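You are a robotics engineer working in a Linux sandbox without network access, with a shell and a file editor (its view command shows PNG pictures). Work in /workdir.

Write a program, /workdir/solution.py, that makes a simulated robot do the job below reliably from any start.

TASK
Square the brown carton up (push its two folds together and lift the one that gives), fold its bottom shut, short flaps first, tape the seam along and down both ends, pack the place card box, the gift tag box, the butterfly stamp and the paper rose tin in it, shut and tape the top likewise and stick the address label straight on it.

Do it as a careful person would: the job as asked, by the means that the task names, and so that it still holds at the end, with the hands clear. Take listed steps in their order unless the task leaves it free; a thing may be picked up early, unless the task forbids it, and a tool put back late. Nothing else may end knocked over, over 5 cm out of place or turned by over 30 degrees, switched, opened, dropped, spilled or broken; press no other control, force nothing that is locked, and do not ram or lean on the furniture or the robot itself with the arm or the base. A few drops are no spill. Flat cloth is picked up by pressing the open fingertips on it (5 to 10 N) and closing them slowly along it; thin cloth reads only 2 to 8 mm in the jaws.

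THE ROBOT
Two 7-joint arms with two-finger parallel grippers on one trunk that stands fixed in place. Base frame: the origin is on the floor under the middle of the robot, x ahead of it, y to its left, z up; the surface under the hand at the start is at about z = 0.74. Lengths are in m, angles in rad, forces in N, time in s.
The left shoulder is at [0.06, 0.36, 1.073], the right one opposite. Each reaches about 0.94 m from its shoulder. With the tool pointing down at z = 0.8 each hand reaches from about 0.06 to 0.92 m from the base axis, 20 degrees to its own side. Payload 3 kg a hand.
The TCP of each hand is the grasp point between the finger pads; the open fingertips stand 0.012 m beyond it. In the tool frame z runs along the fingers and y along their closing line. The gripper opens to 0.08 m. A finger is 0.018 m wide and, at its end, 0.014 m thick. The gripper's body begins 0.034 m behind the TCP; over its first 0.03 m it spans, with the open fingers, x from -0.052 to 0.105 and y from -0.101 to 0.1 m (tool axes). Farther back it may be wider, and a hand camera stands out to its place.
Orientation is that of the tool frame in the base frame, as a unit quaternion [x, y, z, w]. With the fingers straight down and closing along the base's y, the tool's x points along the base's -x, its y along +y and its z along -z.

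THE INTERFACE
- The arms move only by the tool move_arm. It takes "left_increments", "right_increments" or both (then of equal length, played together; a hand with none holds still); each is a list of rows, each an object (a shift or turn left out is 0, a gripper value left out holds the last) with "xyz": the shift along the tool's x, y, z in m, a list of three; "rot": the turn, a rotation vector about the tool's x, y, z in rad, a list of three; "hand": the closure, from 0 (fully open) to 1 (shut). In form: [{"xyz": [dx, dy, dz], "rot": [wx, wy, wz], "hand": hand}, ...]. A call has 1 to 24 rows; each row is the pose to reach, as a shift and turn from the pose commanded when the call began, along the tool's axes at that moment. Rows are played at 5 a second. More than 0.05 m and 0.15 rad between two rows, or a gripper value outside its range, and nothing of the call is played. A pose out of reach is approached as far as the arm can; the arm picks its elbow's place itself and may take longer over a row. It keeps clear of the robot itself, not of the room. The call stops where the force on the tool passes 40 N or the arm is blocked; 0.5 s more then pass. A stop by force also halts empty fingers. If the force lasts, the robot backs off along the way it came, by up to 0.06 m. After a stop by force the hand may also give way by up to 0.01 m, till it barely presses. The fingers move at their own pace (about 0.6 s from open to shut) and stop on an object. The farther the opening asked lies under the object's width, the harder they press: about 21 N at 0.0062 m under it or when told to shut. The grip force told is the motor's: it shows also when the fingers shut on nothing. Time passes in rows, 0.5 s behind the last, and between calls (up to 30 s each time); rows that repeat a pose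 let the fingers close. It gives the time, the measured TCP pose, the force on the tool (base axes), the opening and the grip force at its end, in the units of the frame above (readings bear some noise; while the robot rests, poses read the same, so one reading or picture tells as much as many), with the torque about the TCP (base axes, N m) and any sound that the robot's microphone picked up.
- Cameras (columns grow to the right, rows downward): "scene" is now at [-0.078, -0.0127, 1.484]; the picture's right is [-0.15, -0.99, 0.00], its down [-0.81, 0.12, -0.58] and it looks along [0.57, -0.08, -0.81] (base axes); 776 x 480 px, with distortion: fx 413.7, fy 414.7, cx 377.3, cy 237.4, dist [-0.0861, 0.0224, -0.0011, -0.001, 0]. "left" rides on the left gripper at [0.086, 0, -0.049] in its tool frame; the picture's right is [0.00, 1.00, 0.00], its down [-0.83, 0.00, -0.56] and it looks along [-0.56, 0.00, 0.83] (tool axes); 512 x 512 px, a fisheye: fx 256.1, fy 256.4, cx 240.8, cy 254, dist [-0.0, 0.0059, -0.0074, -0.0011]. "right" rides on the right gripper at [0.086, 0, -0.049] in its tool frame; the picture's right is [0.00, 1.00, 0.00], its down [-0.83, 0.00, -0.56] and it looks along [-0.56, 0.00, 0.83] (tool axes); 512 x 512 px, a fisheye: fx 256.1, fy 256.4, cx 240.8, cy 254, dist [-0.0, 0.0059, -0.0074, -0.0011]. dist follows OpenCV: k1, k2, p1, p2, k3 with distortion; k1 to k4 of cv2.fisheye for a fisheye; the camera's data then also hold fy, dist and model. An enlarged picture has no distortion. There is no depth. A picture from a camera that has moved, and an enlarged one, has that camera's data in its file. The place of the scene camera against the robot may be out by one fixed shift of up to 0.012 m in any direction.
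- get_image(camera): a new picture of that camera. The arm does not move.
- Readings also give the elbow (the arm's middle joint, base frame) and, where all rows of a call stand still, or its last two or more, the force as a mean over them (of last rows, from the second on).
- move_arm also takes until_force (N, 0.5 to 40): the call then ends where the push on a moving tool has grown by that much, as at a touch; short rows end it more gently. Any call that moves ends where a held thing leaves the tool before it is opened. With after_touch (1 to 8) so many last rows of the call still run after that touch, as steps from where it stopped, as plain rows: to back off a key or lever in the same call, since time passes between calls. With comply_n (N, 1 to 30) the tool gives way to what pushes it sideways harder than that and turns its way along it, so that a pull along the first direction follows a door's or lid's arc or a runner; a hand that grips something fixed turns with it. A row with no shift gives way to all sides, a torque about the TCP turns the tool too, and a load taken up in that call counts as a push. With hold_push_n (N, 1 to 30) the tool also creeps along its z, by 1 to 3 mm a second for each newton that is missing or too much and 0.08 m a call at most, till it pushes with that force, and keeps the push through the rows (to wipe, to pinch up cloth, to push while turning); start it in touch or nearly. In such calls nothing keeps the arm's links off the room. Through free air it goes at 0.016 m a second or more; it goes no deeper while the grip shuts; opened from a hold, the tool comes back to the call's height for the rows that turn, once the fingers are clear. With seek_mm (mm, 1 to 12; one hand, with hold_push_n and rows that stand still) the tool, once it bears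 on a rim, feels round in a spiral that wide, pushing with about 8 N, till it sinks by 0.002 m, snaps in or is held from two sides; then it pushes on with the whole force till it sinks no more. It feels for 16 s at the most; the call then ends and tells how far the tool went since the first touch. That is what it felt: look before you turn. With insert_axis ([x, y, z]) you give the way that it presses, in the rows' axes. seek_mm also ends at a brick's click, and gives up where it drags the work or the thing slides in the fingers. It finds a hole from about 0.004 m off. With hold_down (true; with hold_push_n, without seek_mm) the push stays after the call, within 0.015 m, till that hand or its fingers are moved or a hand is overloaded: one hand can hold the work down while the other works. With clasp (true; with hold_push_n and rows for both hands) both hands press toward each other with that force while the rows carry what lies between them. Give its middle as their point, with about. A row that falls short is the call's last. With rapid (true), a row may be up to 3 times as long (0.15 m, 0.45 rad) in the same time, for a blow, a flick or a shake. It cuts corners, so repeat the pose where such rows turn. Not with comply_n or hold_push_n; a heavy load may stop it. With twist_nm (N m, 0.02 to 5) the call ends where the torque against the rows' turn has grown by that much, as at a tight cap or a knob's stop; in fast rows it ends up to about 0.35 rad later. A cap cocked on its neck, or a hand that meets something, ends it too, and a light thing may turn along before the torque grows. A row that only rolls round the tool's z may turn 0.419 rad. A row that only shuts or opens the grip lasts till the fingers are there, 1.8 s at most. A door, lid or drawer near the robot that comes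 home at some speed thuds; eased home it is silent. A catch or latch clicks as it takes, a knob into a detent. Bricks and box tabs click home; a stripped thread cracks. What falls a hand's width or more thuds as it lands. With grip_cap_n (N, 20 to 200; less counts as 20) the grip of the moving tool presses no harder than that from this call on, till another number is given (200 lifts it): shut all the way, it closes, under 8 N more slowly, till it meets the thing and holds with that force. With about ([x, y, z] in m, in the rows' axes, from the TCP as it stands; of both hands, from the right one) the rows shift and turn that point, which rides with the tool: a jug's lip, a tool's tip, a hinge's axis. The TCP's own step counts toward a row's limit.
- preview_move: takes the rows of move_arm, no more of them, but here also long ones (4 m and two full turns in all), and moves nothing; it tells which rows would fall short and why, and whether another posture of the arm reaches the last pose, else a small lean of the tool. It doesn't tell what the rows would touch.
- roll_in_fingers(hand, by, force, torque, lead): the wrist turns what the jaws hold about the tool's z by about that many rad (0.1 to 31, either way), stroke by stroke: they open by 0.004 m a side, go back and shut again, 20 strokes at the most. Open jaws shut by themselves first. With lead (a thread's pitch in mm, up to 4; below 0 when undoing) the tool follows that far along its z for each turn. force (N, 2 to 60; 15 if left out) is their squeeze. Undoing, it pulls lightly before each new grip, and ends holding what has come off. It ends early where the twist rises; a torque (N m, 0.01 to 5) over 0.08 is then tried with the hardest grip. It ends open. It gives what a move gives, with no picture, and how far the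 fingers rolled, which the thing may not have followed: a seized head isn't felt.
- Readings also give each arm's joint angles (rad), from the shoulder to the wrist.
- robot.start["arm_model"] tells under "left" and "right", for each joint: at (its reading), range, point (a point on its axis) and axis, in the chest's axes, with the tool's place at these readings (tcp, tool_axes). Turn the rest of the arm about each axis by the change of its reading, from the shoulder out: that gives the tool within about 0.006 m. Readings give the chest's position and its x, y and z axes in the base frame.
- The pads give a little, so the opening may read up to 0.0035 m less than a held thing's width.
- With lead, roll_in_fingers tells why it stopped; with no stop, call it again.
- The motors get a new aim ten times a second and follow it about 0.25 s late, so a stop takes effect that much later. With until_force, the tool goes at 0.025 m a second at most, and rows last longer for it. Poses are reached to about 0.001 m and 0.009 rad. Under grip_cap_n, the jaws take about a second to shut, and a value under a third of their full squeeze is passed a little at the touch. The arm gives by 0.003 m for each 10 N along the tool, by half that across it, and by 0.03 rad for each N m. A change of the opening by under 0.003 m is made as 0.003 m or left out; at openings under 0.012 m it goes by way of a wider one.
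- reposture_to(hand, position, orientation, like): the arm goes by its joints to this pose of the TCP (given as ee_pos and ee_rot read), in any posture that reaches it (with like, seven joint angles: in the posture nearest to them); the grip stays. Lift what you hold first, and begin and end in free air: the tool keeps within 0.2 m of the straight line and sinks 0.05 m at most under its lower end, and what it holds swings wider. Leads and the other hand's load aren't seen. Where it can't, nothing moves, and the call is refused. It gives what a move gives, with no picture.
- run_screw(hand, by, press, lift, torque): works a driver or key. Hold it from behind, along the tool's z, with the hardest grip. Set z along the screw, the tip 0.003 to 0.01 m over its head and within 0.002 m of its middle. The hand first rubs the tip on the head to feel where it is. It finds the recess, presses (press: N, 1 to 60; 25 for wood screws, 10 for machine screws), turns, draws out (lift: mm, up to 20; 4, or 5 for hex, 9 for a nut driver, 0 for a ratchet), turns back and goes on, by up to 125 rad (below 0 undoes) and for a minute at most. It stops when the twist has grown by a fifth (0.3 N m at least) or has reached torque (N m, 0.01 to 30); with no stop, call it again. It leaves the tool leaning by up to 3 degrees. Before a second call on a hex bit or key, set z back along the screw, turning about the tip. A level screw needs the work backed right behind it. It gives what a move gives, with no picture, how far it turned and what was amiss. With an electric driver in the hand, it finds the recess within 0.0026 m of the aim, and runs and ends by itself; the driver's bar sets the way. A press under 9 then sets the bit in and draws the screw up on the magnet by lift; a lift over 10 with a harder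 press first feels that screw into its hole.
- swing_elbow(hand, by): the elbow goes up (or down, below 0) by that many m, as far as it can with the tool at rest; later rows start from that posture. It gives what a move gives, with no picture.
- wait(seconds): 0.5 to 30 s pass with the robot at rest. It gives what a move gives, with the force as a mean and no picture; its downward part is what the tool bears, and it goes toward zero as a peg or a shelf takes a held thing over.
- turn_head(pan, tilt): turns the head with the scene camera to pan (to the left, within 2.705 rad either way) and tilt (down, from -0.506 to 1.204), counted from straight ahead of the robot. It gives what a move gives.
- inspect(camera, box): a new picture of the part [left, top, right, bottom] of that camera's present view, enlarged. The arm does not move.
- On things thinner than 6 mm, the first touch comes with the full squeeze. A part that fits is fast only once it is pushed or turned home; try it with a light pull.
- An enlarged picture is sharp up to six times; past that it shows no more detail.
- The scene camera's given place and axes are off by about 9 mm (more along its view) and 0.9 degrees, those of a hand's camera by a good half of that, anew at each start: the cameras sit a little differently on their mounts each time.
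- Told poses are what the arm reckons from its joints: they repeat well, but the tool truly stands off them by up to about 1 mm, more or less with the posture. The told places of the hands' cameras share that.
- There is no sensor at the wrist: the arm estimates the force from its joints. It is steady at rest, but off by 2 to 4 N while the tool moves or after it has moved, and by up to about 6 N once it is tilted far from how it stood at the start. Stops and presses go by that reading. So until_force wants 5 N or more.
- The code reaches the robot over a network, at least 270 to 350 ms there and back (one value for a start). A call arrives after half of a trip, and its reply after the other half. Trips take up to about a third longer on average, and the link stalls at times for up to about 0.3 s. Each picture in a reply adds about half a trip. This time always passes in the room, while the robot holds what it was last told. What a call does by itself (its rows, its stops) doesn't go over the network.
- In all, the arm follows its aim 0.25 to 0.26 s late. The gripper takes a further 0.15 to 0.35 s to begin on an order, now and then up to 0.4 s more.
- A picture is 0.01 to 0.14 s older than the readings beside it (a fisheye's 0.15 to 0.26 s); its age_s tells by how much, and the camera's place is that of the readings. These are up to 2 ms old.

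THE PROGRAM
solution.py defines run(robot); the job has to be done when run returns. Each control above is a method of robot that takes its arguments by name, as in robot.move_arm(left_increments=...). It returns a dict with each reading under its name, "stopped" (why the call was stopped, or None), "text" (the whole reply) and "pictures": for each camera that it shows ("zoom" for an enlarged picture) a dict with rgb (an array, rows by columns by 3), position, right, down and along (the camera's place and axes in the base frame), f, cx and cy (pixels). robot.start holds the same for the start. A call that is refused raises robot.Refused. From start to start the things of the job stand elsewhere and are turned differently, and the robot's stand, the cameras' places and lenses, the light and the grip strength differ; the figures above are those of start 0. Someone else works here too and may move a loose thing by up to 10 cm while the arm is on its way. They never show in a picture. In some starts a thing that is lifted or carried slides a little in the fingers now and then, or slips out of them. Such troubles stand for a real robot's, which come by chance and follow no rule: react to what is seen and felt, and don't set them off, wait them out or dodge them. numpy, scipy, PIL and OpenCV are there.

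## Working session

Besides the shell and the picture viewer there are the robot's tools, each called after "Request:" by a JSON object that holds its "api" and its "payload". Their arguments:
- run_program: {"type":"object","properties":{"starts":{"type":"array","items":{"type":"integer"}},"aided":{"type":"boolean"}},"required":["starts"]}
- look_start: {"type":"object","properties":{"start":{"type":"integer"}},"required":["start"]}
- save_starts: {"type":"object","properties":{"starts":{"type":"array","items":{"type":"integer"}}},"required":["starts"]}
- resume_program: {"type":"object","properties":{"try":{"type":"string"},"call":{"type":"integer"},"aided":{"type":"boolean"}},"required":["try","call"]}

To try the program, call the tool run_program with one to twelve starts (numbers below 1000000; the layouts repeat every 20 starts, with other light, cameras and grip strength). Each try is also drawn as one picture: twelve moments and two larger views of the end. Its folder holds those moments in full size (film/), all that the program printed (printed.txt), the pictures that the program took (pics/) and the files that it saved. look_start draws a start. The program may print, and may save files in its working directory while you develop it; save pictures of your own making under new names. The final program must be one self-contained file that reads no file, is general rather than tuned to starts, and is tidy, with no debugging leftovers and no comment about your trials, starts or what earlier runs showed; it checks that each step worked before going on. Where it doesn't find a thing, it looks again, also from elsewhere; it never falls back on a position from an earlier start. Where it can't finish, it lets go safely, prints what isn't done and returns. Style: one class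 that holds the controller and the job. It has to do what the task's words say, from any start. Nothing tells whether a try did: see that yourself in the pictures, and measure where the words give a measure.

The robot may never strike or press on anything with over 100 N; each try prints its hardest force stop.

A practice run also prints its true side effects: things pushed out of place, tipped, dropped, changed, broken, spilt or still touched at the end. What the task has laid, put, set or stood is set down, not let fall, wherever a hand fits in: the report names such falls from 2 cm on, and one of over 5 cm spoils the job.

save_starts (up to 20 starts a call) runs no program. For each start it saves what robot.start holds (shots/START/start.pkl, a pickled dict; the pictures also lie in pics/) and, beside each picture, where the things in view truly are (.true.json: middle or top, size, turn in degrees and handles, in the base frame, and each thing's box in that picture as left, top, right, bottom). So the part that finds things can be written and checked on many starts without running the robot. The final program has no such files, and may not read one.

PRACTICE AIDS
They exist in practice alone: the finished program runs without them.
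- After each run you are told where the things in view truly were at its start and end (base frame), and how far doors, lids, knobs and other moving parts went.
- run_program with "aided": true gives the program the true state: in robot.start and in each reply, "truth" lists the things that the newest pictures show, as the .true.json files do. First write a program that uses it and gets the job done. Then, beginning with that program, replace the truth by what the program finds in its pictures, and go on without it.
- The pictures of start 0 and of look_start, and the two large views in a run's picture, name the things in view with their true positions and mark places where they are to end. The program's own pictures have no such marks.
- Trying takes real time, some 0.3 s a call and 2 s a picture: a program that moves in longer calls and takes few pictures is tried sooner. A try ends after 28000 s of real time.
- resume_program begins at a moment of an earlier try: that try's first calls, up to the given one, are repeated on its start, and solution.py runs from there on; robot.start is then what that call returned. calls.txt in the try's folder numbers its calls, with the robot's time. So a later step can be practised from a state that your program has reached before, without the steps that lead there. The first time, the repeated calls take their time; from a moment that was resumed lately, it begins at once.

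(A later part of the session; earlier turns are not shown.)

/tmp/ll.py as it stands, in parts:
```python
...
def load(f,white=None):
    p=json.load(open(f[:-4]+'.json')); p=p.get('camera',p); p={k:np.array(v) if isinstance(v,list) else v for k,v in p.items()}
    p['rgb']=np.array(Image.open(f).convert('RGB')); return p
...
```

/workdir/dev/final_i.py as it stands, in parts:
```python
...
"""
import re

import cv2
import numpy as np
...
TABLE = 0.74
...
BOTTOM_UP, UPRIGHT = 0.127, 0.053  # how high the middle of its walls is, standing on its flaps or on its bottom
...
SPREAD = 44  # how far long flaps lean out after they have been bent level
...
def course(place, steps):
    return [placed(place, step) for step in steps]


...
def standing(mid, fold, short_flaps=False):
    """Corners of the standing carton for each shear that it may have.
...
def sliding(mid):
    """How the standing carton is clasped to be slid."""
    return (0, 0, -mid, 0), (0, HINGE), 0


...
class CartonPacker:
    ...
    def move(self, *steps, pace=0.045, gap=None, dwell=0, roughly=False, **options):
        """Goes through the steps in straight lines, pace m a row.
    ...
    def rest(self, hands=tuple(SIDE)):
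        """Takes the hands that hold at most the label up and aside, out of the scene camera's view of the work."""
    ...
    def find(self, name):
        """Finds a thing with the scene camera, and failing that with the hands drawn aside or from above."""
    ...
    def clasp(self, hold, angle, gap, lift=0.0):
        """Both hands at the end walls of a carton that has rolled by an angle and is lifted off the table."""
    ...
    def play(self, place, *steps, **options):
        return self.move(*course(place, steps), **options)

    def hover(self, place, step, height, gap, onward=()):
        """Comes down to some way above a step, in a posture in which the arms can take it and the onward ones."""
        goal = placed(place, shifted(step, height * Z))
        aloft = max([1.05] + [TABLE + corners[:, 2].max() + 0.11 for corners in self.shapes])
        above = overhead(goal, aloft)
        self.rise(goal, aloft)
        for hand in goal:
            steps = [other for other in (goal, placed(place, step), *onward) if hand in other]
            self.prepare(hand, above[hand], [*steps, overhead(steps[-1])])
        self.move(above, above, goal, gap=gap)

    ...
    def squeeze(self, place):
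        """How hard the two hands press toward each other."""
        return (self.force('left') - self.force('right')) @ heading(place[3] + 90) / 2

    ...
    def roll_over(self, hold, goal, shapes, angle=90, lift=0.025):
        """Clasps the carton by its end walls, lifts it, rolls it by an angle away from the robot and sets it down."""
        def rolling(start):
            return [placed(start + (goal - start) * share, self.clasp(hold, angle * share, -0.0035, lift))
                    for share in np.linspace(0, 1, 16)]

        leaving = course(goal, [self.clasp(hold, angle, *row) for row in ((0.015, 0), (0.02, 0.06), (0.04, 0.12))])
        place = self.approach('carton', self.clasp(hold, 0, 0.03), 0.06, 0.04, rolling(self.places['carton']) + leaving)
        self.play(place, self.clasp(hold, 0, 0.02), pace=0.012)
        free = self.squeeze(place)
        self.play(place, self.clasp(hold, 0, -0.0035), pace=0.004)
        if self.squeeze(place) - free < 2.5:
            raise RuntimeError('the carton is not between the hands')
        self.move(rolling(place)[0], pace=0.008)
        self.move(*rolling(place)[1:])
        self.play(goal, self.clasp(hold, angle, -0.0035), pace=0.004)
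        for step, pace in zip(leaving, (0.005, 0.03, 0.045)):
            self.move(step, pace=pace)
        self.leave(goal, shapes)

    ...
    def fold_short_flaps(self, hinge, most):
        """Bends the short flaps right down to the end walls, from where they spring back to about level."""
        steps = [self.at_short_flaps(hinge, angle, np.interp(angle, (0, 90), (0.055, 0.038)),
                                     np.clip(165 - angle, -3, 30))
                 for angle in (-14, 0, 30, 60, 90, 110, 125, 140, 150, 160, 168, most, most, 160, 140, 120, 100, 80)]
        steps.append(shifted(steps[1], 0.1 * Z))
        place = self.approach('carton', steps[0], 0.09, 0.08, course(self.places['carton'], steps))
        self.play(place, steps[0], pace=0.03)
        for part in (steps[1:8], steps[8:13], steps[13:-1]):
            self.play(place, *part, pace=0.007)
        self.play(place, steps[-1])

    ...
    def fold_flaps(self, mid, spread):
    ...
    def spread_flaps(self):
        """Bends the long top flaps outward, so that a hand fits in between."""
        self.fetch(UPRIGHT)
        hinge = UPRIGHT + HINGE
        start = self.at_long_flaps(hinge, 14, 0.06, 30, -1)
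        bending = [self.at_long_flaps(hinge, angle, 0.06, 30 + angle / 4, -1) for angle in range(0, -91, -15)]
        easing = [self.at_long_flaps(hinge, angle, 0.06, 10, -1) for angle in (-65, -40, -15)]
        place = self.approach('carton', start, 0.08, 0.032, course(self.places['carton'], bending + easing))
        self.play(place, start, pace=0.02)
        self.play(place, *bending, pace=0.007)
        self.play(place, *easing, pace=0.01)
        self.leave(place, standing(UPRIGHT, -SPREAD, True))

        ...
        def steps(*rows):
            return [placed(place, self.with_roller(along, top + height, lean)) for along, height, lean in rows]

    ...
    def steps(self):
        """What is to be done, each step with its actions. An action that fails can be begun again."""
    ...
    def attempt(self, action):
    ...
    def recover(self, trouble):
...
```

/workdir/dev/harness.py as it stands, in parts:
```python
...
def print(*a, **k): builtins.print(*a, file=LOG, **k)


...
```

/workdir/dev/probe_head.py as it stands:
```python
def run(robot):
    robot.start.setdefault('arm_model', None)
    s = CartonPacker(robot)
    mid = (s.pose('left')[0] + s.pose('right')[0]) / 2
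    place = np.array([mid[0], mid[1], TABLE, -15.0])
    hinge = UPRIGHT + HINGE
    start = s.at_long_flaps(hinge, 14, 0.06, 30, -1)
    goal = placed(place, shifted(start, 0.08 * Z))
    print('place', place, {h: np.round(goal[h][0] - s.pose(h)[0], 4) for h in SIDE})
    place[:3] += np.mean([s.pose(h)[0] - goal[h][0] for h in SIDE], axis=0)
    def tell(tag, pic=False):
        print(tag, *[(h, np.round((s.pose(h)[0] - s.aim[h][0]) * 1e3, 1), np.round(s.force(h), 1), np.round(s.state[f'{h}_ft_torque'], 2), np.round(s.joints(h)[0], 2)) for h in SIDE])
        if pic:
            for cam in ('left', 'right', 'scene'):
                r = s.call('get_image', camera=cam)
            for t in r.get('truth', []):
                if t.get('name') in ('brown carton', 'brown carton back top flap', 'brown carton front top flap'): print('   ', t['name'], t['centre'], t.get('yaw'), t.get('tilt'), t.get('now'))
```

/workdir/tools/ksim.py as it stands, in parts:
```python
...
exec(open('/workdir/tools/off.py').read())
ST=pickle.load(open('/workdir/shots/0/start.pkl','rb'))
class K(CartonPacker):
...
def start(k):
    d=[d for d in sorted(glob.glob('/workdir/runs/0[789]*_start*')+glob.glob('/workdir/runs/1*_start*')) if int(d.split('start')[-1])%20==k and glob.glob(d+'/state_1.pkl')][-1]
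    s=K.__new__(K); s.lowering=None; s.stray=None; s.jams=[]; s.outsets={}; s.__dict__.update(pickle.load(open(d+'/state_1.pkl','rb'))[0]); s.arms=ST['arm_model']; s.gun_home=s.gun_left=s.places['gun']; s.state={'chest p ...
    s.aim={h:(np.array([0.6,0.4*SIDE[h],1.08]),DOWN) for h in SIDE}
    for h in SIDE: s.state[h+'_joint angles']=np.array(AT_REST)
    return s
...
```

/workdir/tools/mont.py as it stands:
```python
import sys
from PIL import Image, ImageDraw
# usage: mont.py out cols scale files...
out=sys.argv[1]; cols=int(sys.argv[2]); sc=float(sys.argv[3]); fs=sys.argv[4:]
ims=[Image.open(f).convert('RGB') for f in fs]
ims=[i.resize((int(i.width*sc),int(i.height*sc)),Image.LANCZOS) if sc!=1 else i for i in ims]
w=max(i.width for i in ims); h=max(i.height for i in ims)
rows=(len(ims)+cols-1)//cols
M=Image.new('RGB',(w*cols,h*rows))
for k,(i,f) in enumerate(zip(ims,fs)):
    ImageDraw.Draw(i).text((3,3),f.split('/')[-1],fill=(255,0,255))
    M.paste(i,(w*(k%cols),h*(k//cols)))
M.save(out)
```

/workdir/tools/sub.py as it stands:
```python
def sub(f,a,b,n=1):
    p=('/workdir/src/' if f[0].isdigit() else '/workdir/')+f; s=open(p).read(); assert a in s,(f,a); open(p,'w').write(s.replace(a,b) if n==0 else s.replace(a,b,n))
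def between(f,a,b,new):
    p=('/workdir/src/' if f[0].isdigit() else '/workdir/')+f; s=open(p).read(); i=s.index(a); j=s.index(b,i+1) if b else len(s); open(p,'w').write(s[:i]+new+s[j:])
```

Request:
{"api": "resume_program", "payload": {"try": "159_start391", "call": 263, "aided": true}}

```text
start 391: the program ran to its end; ended at 600 s after 3 calls; force stops 1, the hardest at 40 N; side effects: carton front top is still touched; carton back top is still touched; picture: runs/163_start391/film.png
truly, at the start (base frame, m): brown carton middle [0.634, 0.079, 0.742], turned -90.0 degrees; place card box middle [0.631, 0.294, 0.762], turned 123.0 degrees; brown carton inside top [0.589, 0.079, 0.818], turned -90.0 degrees; gift tag box middle [0.578, 0.372, 0.76], turned 123.0 degrees; butterfly stamp middle [0.742, 0.365, 0.759], turned 128.0 degrees; paper rose tin middle [0.691, 0.445, 0.762], turned 123.0 degrees; address label middle [0.632, -0.492, 0.815], turned -112.0 degrees; order board middle [0.658, 0.367, 0.743], turned 123.0 degrees; brown carton back bottom flap middle [0.544, -0.071, 0.751], turned to 0.0 degrees (shut 90.0, open 0.0); brown carton right bottom flap middle [0.547, -0.106, 0.744], turned to -0.0 degrees (shut 90.0, open 0.0); brown carton front bottom flap middle [0.545, 0.079, 0.742], turned to 0.0 degrees (shut 90.0, open 0.0); brown carton left bottom flap middle [0.549, 0.114, 0.748], turned to 0.0 degrees (shut 90.0, open 0.0); brown carton back wall middle [0.632, -0.071, 0.751], turned to 178.0 degrees (shut 90.0, open 0.0); brown carton left wall middle [0.634, 0.114, 0.748], turned to 2.0 degrees (shut 90.0, open 0.0); brown carton back top flap middle [0.721, -0.072, 0.751], turned to 0.0 degrees (shut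 90.0, open 0.0)
truly, at the end (base frame, m): brown carton middle [0.505, 0.075, 0.792], turned 75.0 degrees; place card box middle [0.631, 0.294, 0.762], turned 123.0 degrees; brown carton inside top [0.579, 0.055, 0.748], turned 75.0 degrees; gift tag box middle [0.578, 0.372, 0.76], turned 123.0 degrees; butterfly stamp middle [0.742, 0.365, 0.759], turned 128.0 degrees; paper rose tin middle [0.691, 0.445, 0.762], turned 123.0 degrees; address label middle [0.632, -0.492, 0.815], turned -112.0 degrees; brown carton back top flap middle [0.665, 0.038, 0.88], turned to -16.3 degrees (shut 90.0, open 0.0); brown carton front top flap middle [0.495, 0.078, 0.88], turned to -15.5 degrees (shut 90.0, open 0.0); brown carton back wall middle [0.655, 0.041, 0.792], turned to 92.4 degrees (shut 90.0, open 0.0); brown carton right top flap middle [0.609, 0.165, 0.877], turned to 1.5 degrees (shut 90.0, open 0.0); brown carton left top flap middle [0.551, -0.049, 0.877], turned to 1.5 degrees (shut 90.0, open 0.0); brown carton back bottom flap middle [0.618, 0.051, 0.742], turned to 90.2 degrees (shut 90.0, open 0.0); brown carton front bottom flap middle [0.542, 0.065, 0.742], turned to 90.3 degrees (shut 90.0, open 0.0); brown carton right wall middle [0.609, 0.166, 0.792], turned to 87.6 degrees (shut 90.0, open 0.0); brown carton left wall middle [0.551, -0.05, 0.792], turned to 87.6 degrees (shut 90.0, open 0.0)
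truly, parts that move: brown carton back bottom flap turns from 90 (shut) to 0 (open) degrees: 0 at the start, 0 to 90.2 on the way, 90.2 at the end; brown carton right bottom flap turns from 90 (shut) to 0 (open) degrees: -0 at the start, -0 to -0 on the way, -0 at the end; brown carton front bottom flap turns from 90 (shut) to 0 (open) degrees: 0 at the start, 0 to 90.3 on the way, 90.3 at the end; brown carton left bottom flap turns from 90 (shut) to 0 (open) degrees: 0 at the start, 0 to 0 on the way, 0 at the end; brown carton back wall turns from 90 (shut) to 0 (open) degrees: 178 at the start, 92.4 to 178 on the way, 92.4 at the end; brown carton left wall turns from 90 (shut) to 0 (open) degrees: 2 at the start, 2 to 87.6 on the way, 87.6 at the end; brown carton back top flap turns from 90 (shut) to 0 (open) degrees: 0 at the start, -16.3 to 0.4 on the way, -16.3 at the end; brown carton front top flap turns from 90 (shut) to 0 (open) degrees: 1 at the start, -15.5 to 1 on the way, -15.5 at the end
time_s: 598.1
left_ee_pos: [0.6631, 0.0382, 0.9148]
left_ee_rot: [0.127, 0.966, 0.03, -0.223]
left_force: [0.4, 1.5, 2.6]
left_ft_torque: [-0.26, 0.21, 0.34]
left_finger_gap: 0.0321
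left_gripper_force: 0.1
left_joint angles: [0.007, 1.157, 0.958, 0.948, -0.658, 1.78, 0.49]
left_elbow: [0.368, 0.2901, 1.1569]
right_ee_pos: [0.4982, 0.0824, 0.9159]
right_ee_rot: [0.127, 0.966, -0.029, 0.223]
right_force: [5.2, -2.2, -2.2]
right_ft_torque: [0.23, 0.08, 0.07]
right_finger_gap: 0.0319
right_gripper_force: 0.0
right_joint angles: [0.501, 0.394, 0.37, 2.032, -0.887, 0.723, 1.772]
right_elbow: [0.2141, -0.2421, 1.3349]
left joints allow a turn about the tool's z of: [4.189, -1.745]
right joints allow a turn about the tool's z of: [0.349, -5.585]
chest position: [0.0001, 0.0, 1.0729]
chest axes: [[1.0, 0.0, 0.0], [0.0, 1.0, 0.0], [0.0, 0.0, 1.0]]
head pan, tilt: [0.0, 0.949]
stops so far: 1, the hardest at 40 N
stopped in row 7 (right hand): the force on the tool passed its limit at 40 N (the readings are from after the stop); the commanded pose is now the measured one
brown carton [0.505, 0.075, 0.792] 75.0 90 None
brown carton inside None 75.0 None None
brown carton back top flap [0.665, 0.038, 0.88] None None -16.3
brown carton front top flap [0.495, 0.078, 0.88] None None -15.5
brown carton back wall [0.655, 0.041, 0.792] None None 92.4
brown carton right top flap [0.609, 0.165, 0.877] None None 1.5
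brown carton left top flap [0.551, -0.049, 0.877] None None 1.5
brown carton back bottom flap [0.618, 0.051, 0.742] None None 90.2
brown carton front bottom flap [0.542, 0.065, 0.742] None None 90.3
brown carton right wall [0.609, 0.166, 0.792] None None 87.6
brown carton left wall [0.551, -0.05, 0.792] None None 87.6
```

```bash
cd /workdir; cp dev/final_i.py solution.py; cat runs/163_start391/printed.txt | cut -c1-600 | head -50; ls runs/163_start391/pics
```

```text
time_s: 598.1
left_ee_pos: [0.6631, 0.0382, 0.9148]
left_ee_rot: [0.127, 0.966, 0.03, -0.223]
left_force: [0.4, 1.5, 2.6]
left_ft_torque: [-0.26, 0.21, 0.34]
left_finger_gap: 0.0321
left_gripper_force: 0.1
left_joint angles: [0.007, 1.157, 0.958, 0.948, -0.658, 1.78, 0.49]
left_elbow: [0.368, 0.2901, 1.1569]
right_ee_pos: [0.4982, 0.0824, 0.9159]
right_ee_rot: [0.127, 0.966, -0.029, 0.223]
right_force: [5.2, -2.2, -2.2]
right_ft_torque: [0.23, 0.08, 0.07]
right_finger_gap: 0.0319
right_gripper_force: 0.0
right_joint angles: [0.501, 0.394, 0.37, 2.032, -0.887, 0.723, 1.772]
right_elbow: [0.2141, -0.2421, 1.3349]
left joints allow a turn about the tool's z of: [4.189, -1.745]
right joints allow a turn about the tool's z of: [0.349, -5.585]
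chest position: [0.0001, 0.0, 1.0729]
chest axes: [[1.0, 0.0, 0.0], [0.0, 1.0, 0.0], [0.0, 0.0, 1.0]]
head pan, tilt: [0.0, 0.949]
stops so far: 1, the hardest at 40 N
stopped in row 7 (right hand): the force on the tool passed its limit at 40 N (the readings are from after the stop); the commanded pose is now the measured one
brown carton [0.505, 0.075, 0.792] 75.0 90 None
brown carton inside None 75.0 None None
brown carton back top flap [0.665, 0.038, 0.88] None None -16.3
brown carton front top flap [0.495, 0.078, 0.88] None None -15.5
brown carton back wall [0.655, 0.041, 0.792] None None 92.4
brown carton right top flap [0.609, 0.165, 0.877] None None 1.5
brown carton left top flap [0.551, -0.049, 0.877] None None 1.5
brown carton back bottom flap [0.618, 0.051, 0.742] None None 90.2
brown carton front bottom flap [0.542, 0.065, 0.742] None None 90.3
brown carton right wall [0.609, 0.166, 0.792] None None 87.6
brown carton left wall [0.551, -0.05, 0.792] None None 87.6
309_left.json
309_left.png
310_right.json
310_right.png
311_scene.json
311_scene.png
```

```bash
cd /workdir; cat > solution.py <<'EOF'
def run(robot):
    print(robot.start.get('text'))
    for cam in ('left', 'right', 'scene'):
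        r = robot.get_image(camera=cam)
    for t in r.get('truth', []):
        if 'carton' in t['name']: print(t['name'], t.get('centre'), t.get('yaw'), t.get('tilt'), t.get('now'))
EOF
```

```text
(no output)
```

Request:
{"api": "resume_program", "payload": {"try": "159_start391", "call": 266, "aided": true}}

```text
start 391: the program ran to its end; ended at 606 s after 3 calls; force stops 1, the hardest at 40 N; side effects: carton back top is still touched; carton front top is still touched; picture: runs/164_start391/film.png
truly, at the start (base frame, m): brown carton middle [0.634, 0.079, 0.742], turned -90.0 degrees; place card box middle [0.631, 0.294, 0.762], turned 123.0 degrees; brown carton inside top [0.589, 0.079, 0.818], turned -90.0 degrees; gift tag box middle [0.578, 0.372, 0.76], turned 123.0 degrees; butterfly stamp middle [0.742, 0.365, 0.759], turned 128.0 degrees; paper rose tin middle [0.691, 0.445, 0.762], turned 123.0 degrees; address label middle [0.632, -0.492, 0.815], turned -112.0 degrees; order board middle [0.658, 0.367, 0.743], turned 123.0 degrees; brown carton back bottom flap middle [0.544, -0.071, 0.751], turned to 0.0 degrees (shut 90.0, open 0.0); brown carton right bottom flap middle [0.547, -0.106, 0.744], turned to -0.0 degrees (shut 90.0, open 0.0); brown carton front bottom flap middle [0.545, 0.079, 0.742], turned to 0.0 degrees (shut 90.0, open 0.0); brown carton left bottom flap middle [0.549, 0.114, 0.748], turned to 0.0 degrees (shut 90.0, open 0.0); brown carton back wall middle [0.632, -0.071, 0.751], turned to 178.0 degrees (shut 90.0, open 0.0); brown carton left wall middle [0.634, 0.114, 0.748], turned to 2.0 degrees (shut 90.0, open 0.0); brown carton back top flap middle [0.721, -0.072, 0.751],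 turned to 0.0 degrees (shut 90.0, open 0.0)
truly, at the end (base frame, m): brown carton middle [0.508, 0.12, 0.906], turned 74.0 degrees; place card box middle [0.631, 0.294, 0.762], turned 123.0 degrees; brown carton inside top [0.584, 0.115, 0.86], turned 74.0 degrees; gift tag box middle [0.578, 0.372, 0.76], turned 123.0 degrees; butterfly stamp middle [0.742, 0.365, 0.759], turned 128.0 degrees; paper rose tin middle [0.691, 0.445, 0.762], turned 123.0 degrees; address label middle [0.632, -0.492, 0.815], turned -112.0 degrees; brown carton front top flap middle [0.497, 0.093, 0.989], turned to -11.6 degrees (shut 90.0, open 0.0); brown carton back top flap middle [0.663, 0.054, 0.982], turned to -13.0 degrees (shut 90.0, open 0.0); brown carton back wall middle [0.658, 0.085, 0.9], turned to 92.4 degrees (shut 90.0, open 0.0); brown carton right top flap middle [0.609, 0.175, 1.019], turned to 1.4 degrees (shut 90.0, open 0.0); brown carton left top flap middle [0.55, -0.026, 0.946], turned to 1.4 degrees (shut 90.0, open 0.0); brown carton right wall middle [0.613, 0.204, 0.939], turned to 87.6 degrees (shut 90.0, open 0.0); brown carton front bottom flap middle [0.547, 0.127, 0.856], turned to 90.3 degrees (shut 90.0, open 0.0); brown carton back bottom flap middle [0.623, 0.112, 0.854], turned to 90.1 degrees (shut 90.0, open 0.0); brown carton left wall middle [0.553, 0.001, 0.866], turned to 87.6 degrees (shut 90.0, open 0.0)
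truly, parts that move: brown carton back bottom flap turns from 90 (shut) to 0 (open) degrees: 0 at the start, 0 to 90.2 on the way, 90.1 at the end; brown carton right bottom flap turns from 90 (shut) to 0 (open) degrees: -0 at the start, -0 to -0 on the way, -0 at the end; brown carton front bottom flap turns from 90 (shut) to 0 (open) degrees: 0 at the start, 0 to 90.3 on the way, 90.3 at the end; brown carton left bottom flap turns from 90 (shut) to 0 (open) degrees: 0 at the start, 0 to 0 on the way, 0 at the end; brown carton back wall turns from 90 (shut) to 0 (open) degrees: 178 at the start, 92.4 to 178 on the way, 92.4 at the end; brown carton left wall turns from 90 (shut) to 0 (open) degrees: 2 at the start, 2 to 87.6 on the way, 87.6 at the end; brown carton back top flap turns from 90 (shut) to 0 (open) degrees: 0 at the start, -16.3 to 0.4 on the way, -13 at the end; brown carton front top flap turns from 90 (shut) to 0 (open) degrees: 1 at the start, -15.5 to 1 on the way, -11.6 at the end
time_s: 603.9
left_ee_pos: [0.663, 0.0386, 1.0368]
left_ee_rot: [0.125, 0.966, 0.029, -0.227]
left_force: [-1.8, 1.4, -1.3]
left_ft_torque: [-0.11, -0.1, 0.26]
left_finger_gap: 0.047
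left_gripper_force: 0.1
left_joint angles: [0.227, 1.103, 0.799, 0.522, -0.529, 2.084, 0.387]
left_elbow: [0.347, 0.2331, 1.1639]
left hand out of reach, approached as far as the arm can: row 3 (row 3: the arm would meet the other arm; short by 0.005 m and 0.0 rad)
right_ee_pos: [0.4984, 0.0821, 1.0433]
right_ee_rot: [0.129, 0.966, -0.031, 0.223]
right_force: [3.7, -1.9, -1.8]
right_ft_torque: [0.12, 0.03, -0.02]
right_finger_gap: 0.0469
right_gripper_force: 0.0
right_joint angles: [0.461, 0.188, 0.438, 1.981, -0.648, 0.901, 1.538]
right_elbow: [0.1631, -0.2701, 1.3689]
left joints allow a turn about the tool's z of: [4.014, -1.047]
right joints allow a turn about the tool's z of: [0.524, -5.236]
chest position: [0.0002, 0.0, 1.0729]
chest axes: [[1.0, 0.0, -0.0001], [0.0, 1.0, 0.0001], [0.0001, -0.0001, 1.0]]
head pan, tilt: [0.0, 0.949]
stops so far: 1, the hardest at 40 N
brown carton [0.508, 0.12, 0.906] 74.0 93 None
brown carton inside None 74.0 None None
brown carton front top flap [0.497, 0.093, 0.989] None None -11.6
brown carton back top flap [0.663, 0.054, 0.982] None None -13.0
brown carton back wall [0.658, 0.085, 0.9] None None 92.4
brown carton right top flap [0.609, 0.175, 1.019] None None 1.4
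brown carton left top flap [0.55, -0.026, 0.946] None None 1.4
brown carton right wall [0.613, 0.204, 0.939] None None 87.6
brown carton front bottom flap [0.547, 0.127, 0.856] None None 90.3
brown carton back bottom flap [0.623, 0.112, 0.854] None None 90.1
brown carton left wall [0.553, 0.001, 0.866] None None 87.6
```

```bash
cd /workdir; cp dev/final_i.py solution.py; python3 tools/mont.py /tmp/m.png 3 1 runs/163_start391/pics/*.png runs/164_start391/pics/*.png; head -22 runs/164_start391/printed.txt
```

```text
time_s: 603.9
left_ee_pos: [0.663, 0.0386, 1.0368]
left_ee_rot: [0.125, 0.966, 0.029, -0.227]
left_force: [-1.8, 1.4, -1.3]
left_ft_torque: [-0.11, -0.1, 0.26]
left_finger_gap: 0.047
left_gripper_force: 0.1
left_joint angles: [0.227, 1.103, 0.799, 0.522, -0.529, 2.084, 0.387]
left_elbow: [0.347, 0.2331, 1.1639]
left hand out of reach, approached as far as the arm can: row 3 (row 3: the arm would meet the other arm; short by 0.005 m and 0.0 rad)
right_ee_pos: [0.4984, 0.0821, 1.0433]
right_ee_rot: [0.129, 0.966, -0.031, 0.223]
right_force: [3.7, -1.9, -1.8]
right_ft_torque: [0.12, 0.03, -0.02]
right_finger_gap: 0.0469
right_gripper_force: 0.0
right_joint angles: [0.461, 0.188, 0.438, 1.981, -0.648, 0.901, 1.538]
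right_elbow: [0.1631, -0.2701, 1.3689]
left joints allow a turn about the tool's z of: [4.014, -1.047]
right joints allow a turn about the tool's z of: [0.524, -5.236]
chest position: [0.0002, 0.0, 1.0729]
chest axes: [[1.0, 0.0, -0.0001], [0.0, 1.0, 0.0001], [0.0001, -0.0001, 1.0]]
```

View /tmp/m.png

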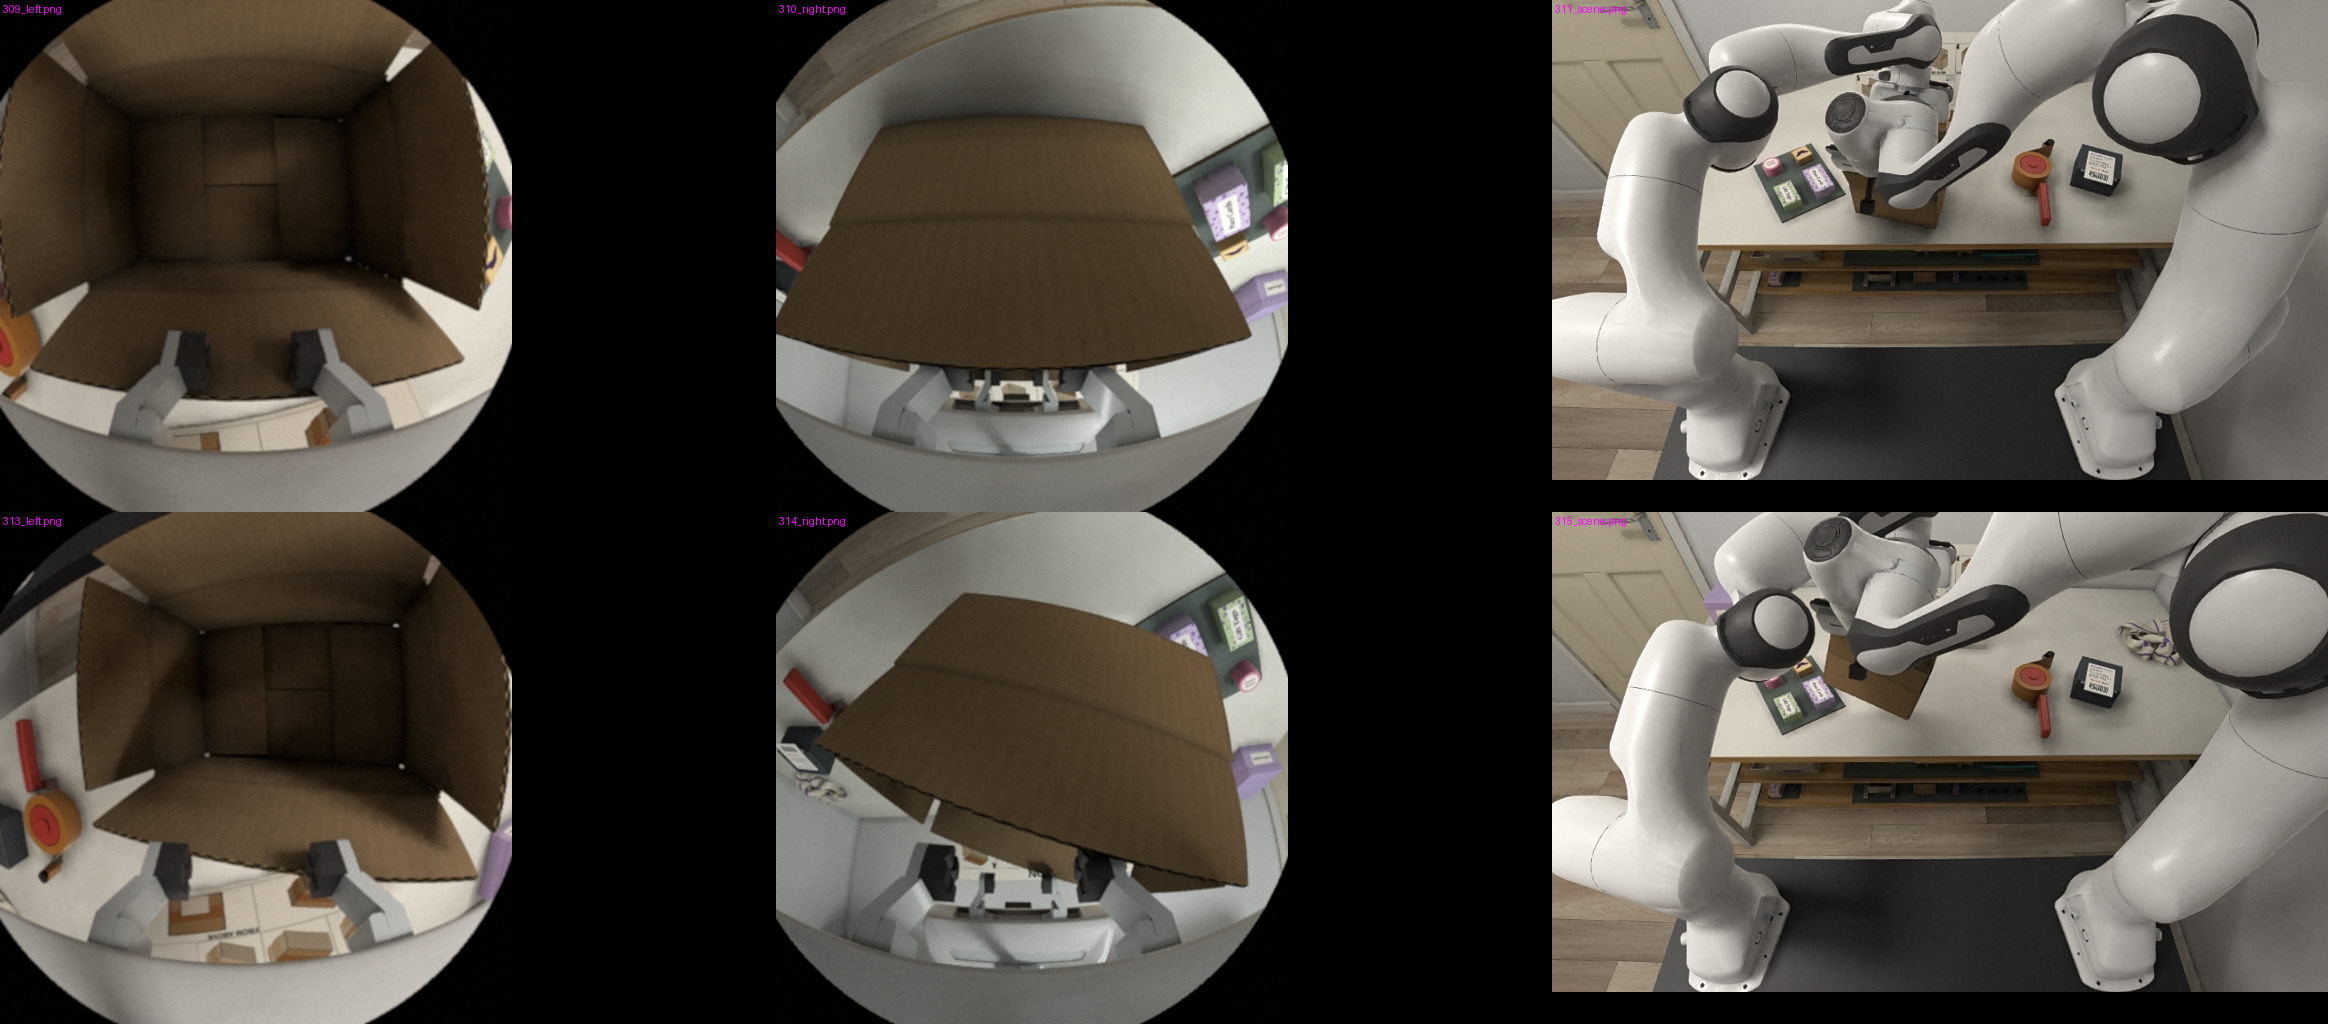

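```bash
cd /workdir; grep -n "^def standing" -A26 src/*.py | cut -d: -f2- | cut -c1-150; grep -n "def see" -A40 src/2*.py | cut -c1-170; grep -n "def course" -A4 src/*.py; cat tools/sub.py; grep -n "self.shapes" src/*.py | cut -c1-170
```

```text
157:def standing(mid, fold, short_flaps=False):
src/00_head.py-158-    """Corners of the standing carton for each shear that it may have.
src/00_head.py-159-
src/00_head.py-160-    Its long flaps are folded in by an angle, and its short ones may still stand up."""
src/00_head.py-161-    rim = (0.0765 - 0.075 * np.sin(np.radians(fold)), 0.108, mid + 0.051 + 0.075 * np.cos(np.radians(fold)))
src/00_head.py-162-    corners = [rim] + [(x, y, z) for x, y in ((FLANK, 0.108), (0.073, END)) for z in (0.002, mid + 0.05)]

src/00_head.py-164-        corners.append((0.072, END, mid + 0.122))
src/00_head.py-165-    return [np.array([(a * x, b * y + shear * a * x, z) for x, y, z in corners for a in (-1, 1) for b in (-1, 1)])
src/00_head.py-166-            for shear in (-0.04, 0, 0.04)]
src/00_head.py-167-
src/00_head.py-168-

src/00_head.py-170-    """How the standing carton is clasped to be slid."""
src/00_head.py-171-    return (0, 0, -mid, 0), (0, HINGE), 0
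src/00_head.py-172-
src/00_head.py-173-

src/00_head.py-175-    """An outline turned about a pivot so that it rises along x at that angle, and put with that pivot at a point."""
src/00_head.py-176-    rise = turn(Y, -angle)
, :3] - pivot), rise.apply(outline[:, 3:6]), outline[:, 6]]
src/00_head.py-178-
src/00_head.py-179-

src/00_head.py-181-    """The outline of the gun's handle, from its butt to where it goes out of sight."""
src/00_head.py-182-    return np.vstack([edge((-0.055, -0.011), (end, -0.011), 0.04, 0.022),
src/00_head.py-183-                      edge((end, 0.011), (-0.055, 0.011), 0.04, 0.022),
src/22_find.py:40:    def see(self, name, picture, reach=0.12, shown=1.0):
src/22_find.py-41-        """Finds a thing near where it was, else within reach of there. Tells whether it shows.
src/22_find.py-42-
src/22_find.py-43-        shown is the share of it that is expected to be in view."""
src/22_find.py-44-        turned, least = SEARCH[name]
src/22_find.py-45-        looks = [self.silhouette(picture, shape) for shape in self.shapes] if name == 'carton' else [LOOKS[name]]
src/22_find.py-46-
src/22_find.py-47-        def near(place):
src/22_find.py-48-            return max((self.fit(picture, look, place, (0.015, 0.015, 0, min(turned, 8)), 0.005) for look in looks),
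src/22_find.py-49-                       key=lambda fitted: fitted[1])
src/22_find.py-50-
src/22_find.py-51-        place, score = near(self.places[name])
src/22_find.py-52-        if score < 0.65 or apart(place, self.places[name]) > 0.014:
src/22_find.py-53-            look = looks[len(looks) // 2]
src/22_find.py-54-            step = 0.005 + 0.045 * np.hypot(look[1][:, 0], look[1][:, 1]).max()
src/22_find.py-55-            other, better = near(self.fit(picture, look, self.places[name], (reach, reach, 0, turned), step)[0])
src/22_find.py-56-            if better > score + 0.03:
src/22_find.py-57-                place, score = other, better
src/22_find.py-58-        if score >= least * shown:
src/22_find.py-59-            self.places[name] = place
src/22_find.py-60-        return score >= least * shown
src/22_find.py-61-
src/22_find.py-62-    def view(self, hand, name):
src/22_find.py-63-        """The step from which a hand's camera looks down on a thing."""
src/22_find.py-64-        middle = spot(self.places[name], LOOKS[name][1][:, :3].mean(0) if name in LOOKS else (0, 0, 0))
src/22_find.py-65-        foot, height = SHOULDER * (1, SIDE[hand], 0), 0.94 if name in LOOKS else 1.1
src/22_find.py-66-        out = np.array([max(middle[0] + 0.03, 0.42), middle[1], 0]) - foot
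src/22_find.py-67-        return {hand: (foot + out * min(1, REACH / np.linalg.norm(out)) + height * Z, DOWN)}
src/22_find.py-68-
src/22_find.py-69-    def find(self, name):
src/22_find.py-70-        """Finds a thing with the scene camera, and failing that with the hands drawn aside or from above."""
src/22_find.py-71-        if self.see(name, self.look('scene', self.places[name])):
src/22_find.py-72-            return self.places[name]
src/22_find.py-73-        self.rest()
src/22_find.py-74-        if not self.see(name, self.look('scene'), 0.2):
src/22_find.py-75-            hand = 'left' if self.places[name][1] > 0.05 else 'right'
src/22_find.py-76-            self.move(shifted(self.view(hand, name), 0.12 * Z))
src/22_find.py-77-            shows = self.see(name, self.look(hand), 0.2)
src/22_find.py-78-            self.rest()
src/22_find.py-79-            if not shows:
src/22_find.py-80-                raise RuntimeError(f'the {name} is not to be seen')
src/00_head.py:98:def course(place, steps):
src/00_head.py-99-    return [placed(place, step) for step in steps]
src/00_head.py-100-
src/00_head.py-101-
src/00_head.py-102-def within(place, inner):
def sub(f,a,b,n=1):
    p=('/workdir/src/' if f[0].isdigit() else '/workdir/')+f; s=open(p).read(); assert a in s,(f,a); open(p,'w').write(s.replace(a,b) if n==0 else s.replace(a,b,n))
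def between(f,a,b,new):
    p=('/workdir/src/' if f[0].isdigit() else '/workdir/')+f; s=open(p).read(); i=s.index(a); j=s.index(b,i+1) if b else len(s); open(p,'w').write(s[:i]+new+s[j:])
src/10_move.py:11:        self.shapes = []  # those that the carton may have by now
src/22_find.py:45:        looks = [self.silhouette(picture, shape) for shape in self.shapes] if name == 'carton' else [LOOKS[name]]
src/40_carton.py:9:        aloft = max([1.05] + [TABLE + corners[:, 2].max() + 0.11 for corners in self.shapes])
src/40_carton.py:146:        self.places['carton'], self.shapes = place, shapes
src/40_carton.py:195:            self.roll_over(hold, goal, self.shapes, 0, 0)
src/40_carton.py:237:        self.leave(site + (0, 0, 0, onward), self.shapes, 0)
src/40_carton.py:271:            self.shapes = standing(mid, -spread)
src/50_tape.py:228:        self.held['left'], self.shapes = 'flaps', standing(mid, 90)
src/50_tape.py:230:        self.shapes = standing(mid, 42) + standing(mid, 90)
```

```bash
cd /workdir; python3 - <<'EOF'
exec(open('/workdir/tools/sub.py').read())
sub('00_head.py','import re\n','import re\nfrom contextlib import contextmanager\n')
sub('40_carton.py','''    def hover(self, place, step''','''    @contextmanager
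    def retracing(self, steps):
        """Takes both hands back to the first step if they are stopped among them, lest the carton rise with them."""
        try:
            yield
        except RuntimeError:
            point, attitude = self.aim['left']
            ways = [np.linalg.norm(step['left'][0] - point) + 0.1 * (step['left'][1].inv() * attitude).magnitude()
                    for step in steps]
            self.move(*steps[np.argmin(ways)::-1], pace=0.008)
            raise

    def hover(self, place, step''')
between('40_carton.py','''        self.play(place, self.clasp(hold, 0, 0.02), pace=0.012)
''','''        for step, pace in zip(leaving''','''        apart_from_it, on_it = course(place, [self.clasp(hold, 0, gap) for gap in (0.02, -0.0035)])
        self.move(apart_from_it, pace=0.012)
        free = self.squeeze(place)
        with self.retracing([apart_from_it, on_it, *rolling(place)]):
            self.move(on_it, pace=0.004)
            if self.squeeze(place) - free < 2.5:
                raise RuntimeError('the carton is not between the hands')
            self.move(rolling(place)[0], pace=0.008)
            self.move(*rolling(place)[1:])
            self.play(goal, self.clasp(hold, angle, -0.0035), pace=0.004)
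''')
sub('40_carton.py','apart_from_it','beside',0); sub('40_carton.py','on_it','clasping',0)
sub('40_carton.py','''        for part in (steps[1:8], steps[8:13], steps[13:-1]):
            self.play(place, *part, pace=0.007)
''','''        with self.retracing(course(place, steps[:12])):
            for part in (steps[1:8], steps[8:13], steps[13:-1]):
                self.play(place, *part, pace=0.007)
''')
sub('40_carton.py','''        self.play(place, *bending, pace=0.007)
        self.play(place, *easing, pace=0.01)
''','''        self.shapes = [shape for fold in (0, SPREAD / 2, SPREAD) for shape in standing(UPRIGHT, -fold, True)]
        with self.retracing(course(place, [start, *bending])):
            self.play(place, *bending, pace=0.007)
            self.play(place, *easing, pace=0.01)
''')
EOF
python3 tools/build.py final; diff dev/final_i.py solution.py; cp solution.py dev/final_j.py; awk 'length>120' solution.py | wc -l; sed -n 1,40p src/25_room.py | head -5; grep -n "def survey" -A32 src/2*.py | cut -c1-150; grep -n "def look" -A22 src/20_see.py | cut -c1-150
```

```text
7a8
> from contextlib import contextmanager
1042a1044,1055
>     @contextmanager
>     def retracing(self, steps):
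>         """Takes both hands back to the first step if they are stopped among them, lest the carton rise with them."""
>         try:
>             yield
>         except RuntimeError:
>             point, attitude = self.aim['left']
>             ways = [np.linalg.norm(step['left'][0] - point) + 0.1 * (step['left'][1].inv() * attitude).magnitude()
>                     for step in steps]
>             self.move(*steps[np.argmin(ways)::-1], pace=0.008)
>             raise
> 
1214c1227,1228
<         self.play(place, self.clasp(hold, 0, 0.02), pace=0.012)
---
>         beside, clasping = course(place, [self.clasp(hold, 0, gap) for gap in (0.02, -0.0035)])
>         self.move(beside, pace=0.012)
1216,1221c1230,1236
<         self.play(place, self.clasp(hold, 0, -0.0035), pace=0.004)
<         if self.squeeze(place) - free < 2.5:
<             raise RuntimeError('the carton is not between the hands')
<         self.move(rolling(place)[0], pace=0.008)
<         self.move(*rolling(place)[1:])
<         self.play(goal, self.clasp(hold, angle, -0.0035), pace=0.004)
---
>         with self.retracing([beside, clasping, *rolling(place)]):
>             self.move(clasping, pace=0.004)
>             if self.squeeze(place) - free < 2.5:
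>                 raise RuntimeError('the carton is not between the hands')
>             self.move(rolling(place)[0], pace=0.008)
>             self.move(*rolling(place)[1:])
>             self.play(goal, self.clasp(hold, angle, -0.0035), pace=0.004)
1286,1287c1301,1303
<         for part in (steps[1:8], steps[8:13], steps[13:-1]):
<             self.play(place, *part, pace=0.007)
---
>         with self.retracing(course(place, steps[:12])):
>             for part in (steps[1:8], steps[8:13], steps[13:-1]):
>                 self.play(place, *part, pace=0.007)
1322,1323c1338,1341
<         self.play(place, *bending, pace=0.007)
<         self.play(place, *easing, pace=0.01)
---
>         self.shapes = [shape for fold in (0, SPREAD / 2, SPREAD) for shape in standing(UPRIGHT, -fold, True)]
>         with self.retracing(course(place, [start, *bending])):
>             self.play(place, *bending, pace=0.007)
>             self.play(place, *easing, pace=0.01)
0
    # ------------------------------------------------------------------ finding room

    @staticmethod
    def swept(steps, balls=HAND):
        """The balls that the hands fill in these steps."""
src/22_find.py:157:    def survey(self):
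src/22_find.py-158-        """Finds all things from afar, measures them from close by and calibrates the cameras."""
src/22_find.py-159-        self.call('turn_head', pan=0.0, tilt=0.95)
src/22_find.py-160-        self.rest()
src/22_find.py-161-        missing = self.sweep()
src/22_find.py-162-        for name in missing:
src/22_find.py-163-            self.find(name)
src/22_find.py-164-        earlier = {hand: self.look(hand) for hand in SIDE}
src/22_find.py-165-        views = {**self.view('left', 'board'), **self.view('right', 'gun')}
src/22_find.py-166-        self.move({hand: (np.append(point[:2], 1.08), DOWN) for hand, (point, _) in views.items()}, views, gap=0.08)
src/22_find.py-167-        measured = []
src/22_find.py-168-        for hand, names in (('left', ('board', *GOODS)), ('right', ('gun', 'label'))):
src/22_find.py-169-            self.calibrate_hand(hand, earlier[hand])
src/22_find.py-170-            picture = self.look(hand)
src/22_find.py-171-            measured += [name for name in names if self.see(name, picture, 0.12)]
src/22_find.py-172-        self.move(shifted(views, 0.1 * Z), self.view('right', 'flat carton'))
src/22_find.py-173-        if self.see('flat carton', self.look('right')):
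src/22_find.py-174-            measured.append('flat carton')
src/22_find.py-175-        self.rest()
src/22_find.py-176-        self.calibrate_scene(measured)
src/22_find.py-177-        picture = self.look('scene')
src/22_find.py-178-        for name in set(self.places) - set(measured):
src/22_find.py-179-            self.see(name, picture, 0.04)
src/22_find.py-180-        self.places['feeder'] = self.places['label']
src/22_find.py-181-        beyond = (0.6, self.places['feeder'][1] - 0.42, TABLE, 0)
src/22_find.py-182-        self.wall = self.fit(picture, LOOKS['wall'], beyond, (0, 0.13, 0, 2), 0.005)[0][1]
src/22_find.py-183-        self.gun_home = self.gun_left = self.places['gun']
src/22_find.py-184-
```

```bash
cd /workdir; python3 - <<'EOF'
import pickle, json, numpy as np
m = pickle.load(open('/workdir/shots/0/start.pkl','rb'))['arm_model']
m = json.dumps(m, default=lambda a: np.asarray(a).tolist())
open('dev/probe_d.py','w').write('''
def run(robot):
    import json
    robot.start['arm_model'] = json.loads(%r)
    s = CartonPacker(robot)
    s.wall = -0.9
    s.places = {'carton': np.array([0.58, 0.06, TABLE, -15.0])}; s.places['site'] = s.places['carton'].copy()
    s.shapes = standing(UPRIGHT, 0, True)
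    s.fetch = lambda *a: None
    plan, call = [], s.call
    def faked(control, **a):
        rows = a.get('left_increments', [])
        if control == 'move_arm' and plan and plan[0][0](a):
            n = plan.pop(0)[1]
            a = {k: v[:n] if k.endswith('increments') else v for k, v in a.items()}
            r = dict(call(control, **a)); r['stopped'] = 'test stop in row %%d of %%d' %% (n, len(rows)); return r
        r = call(control, **a)
        t = {t['name']: t for t in r.get('truth', [])}
        if control == 'inspect' and 'brown carton inside' in t:
            print('   seen', t['brown carton inside']['top'], t['brown carton inside']['yaw'], [(k[13:], v['now']) for k, v in t.items() if 'top flap' in k])
        return r
    s.call = faked
    import inspect
    def inside(text):
        return lambda a: any(text in (f.code_context or [''])[0] for f in inspect.stack()[:6]) or LINES.get(text) in [f.lineno for f in inspect.stack()[:6]]
    s.rest()
    plan[:] = [(inside('self.play(place, *bending'), 7), (inside('self.play(place, *bending'), 16)]
    print('spread', s.attempt(s.spread_flaps), plan)
    part = inside('self.play(place, *part'); count = []
    plan[:] = [(lambda a: part(a) and not count.append(1) and len(count) == 1, 9), (lambda a: part(a) and not count.append(1) and len(count) == 4, 2)]
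    print('fold', s.attempt(lambda: s.fold_flaps(UPRIGHT, SPREAD)), plan)
    plan[:] = [(inside('self.move(*rolling(place)[1:])'), 6)]
    try:
        s.roll_over(sliding(UPRIGHT), s.places['carton'] + (0.02, 0, 0, 0), s.shapes, 60)
    except RuntimeError as e:
        s.recover(e)
    s.find('carton'); print(s.places['carton'])
''' % m)
src = open('dev/final_j.py').read()
lines = {t: 1 + [i for i, l in enumerate(src.split('\n')) if t in l][0] for t in ('self.play(place, *bending', 'self.play(place, *part', 'self.move(*rolling(place)[1:])')}
open('solution.py','w').write(src + '\nLINES = %r\n' % lines + open('dev/probe_d.py').read())
compile(open('solution.py').read(),'s','exec')
EOF
```

```text
(no output)
```

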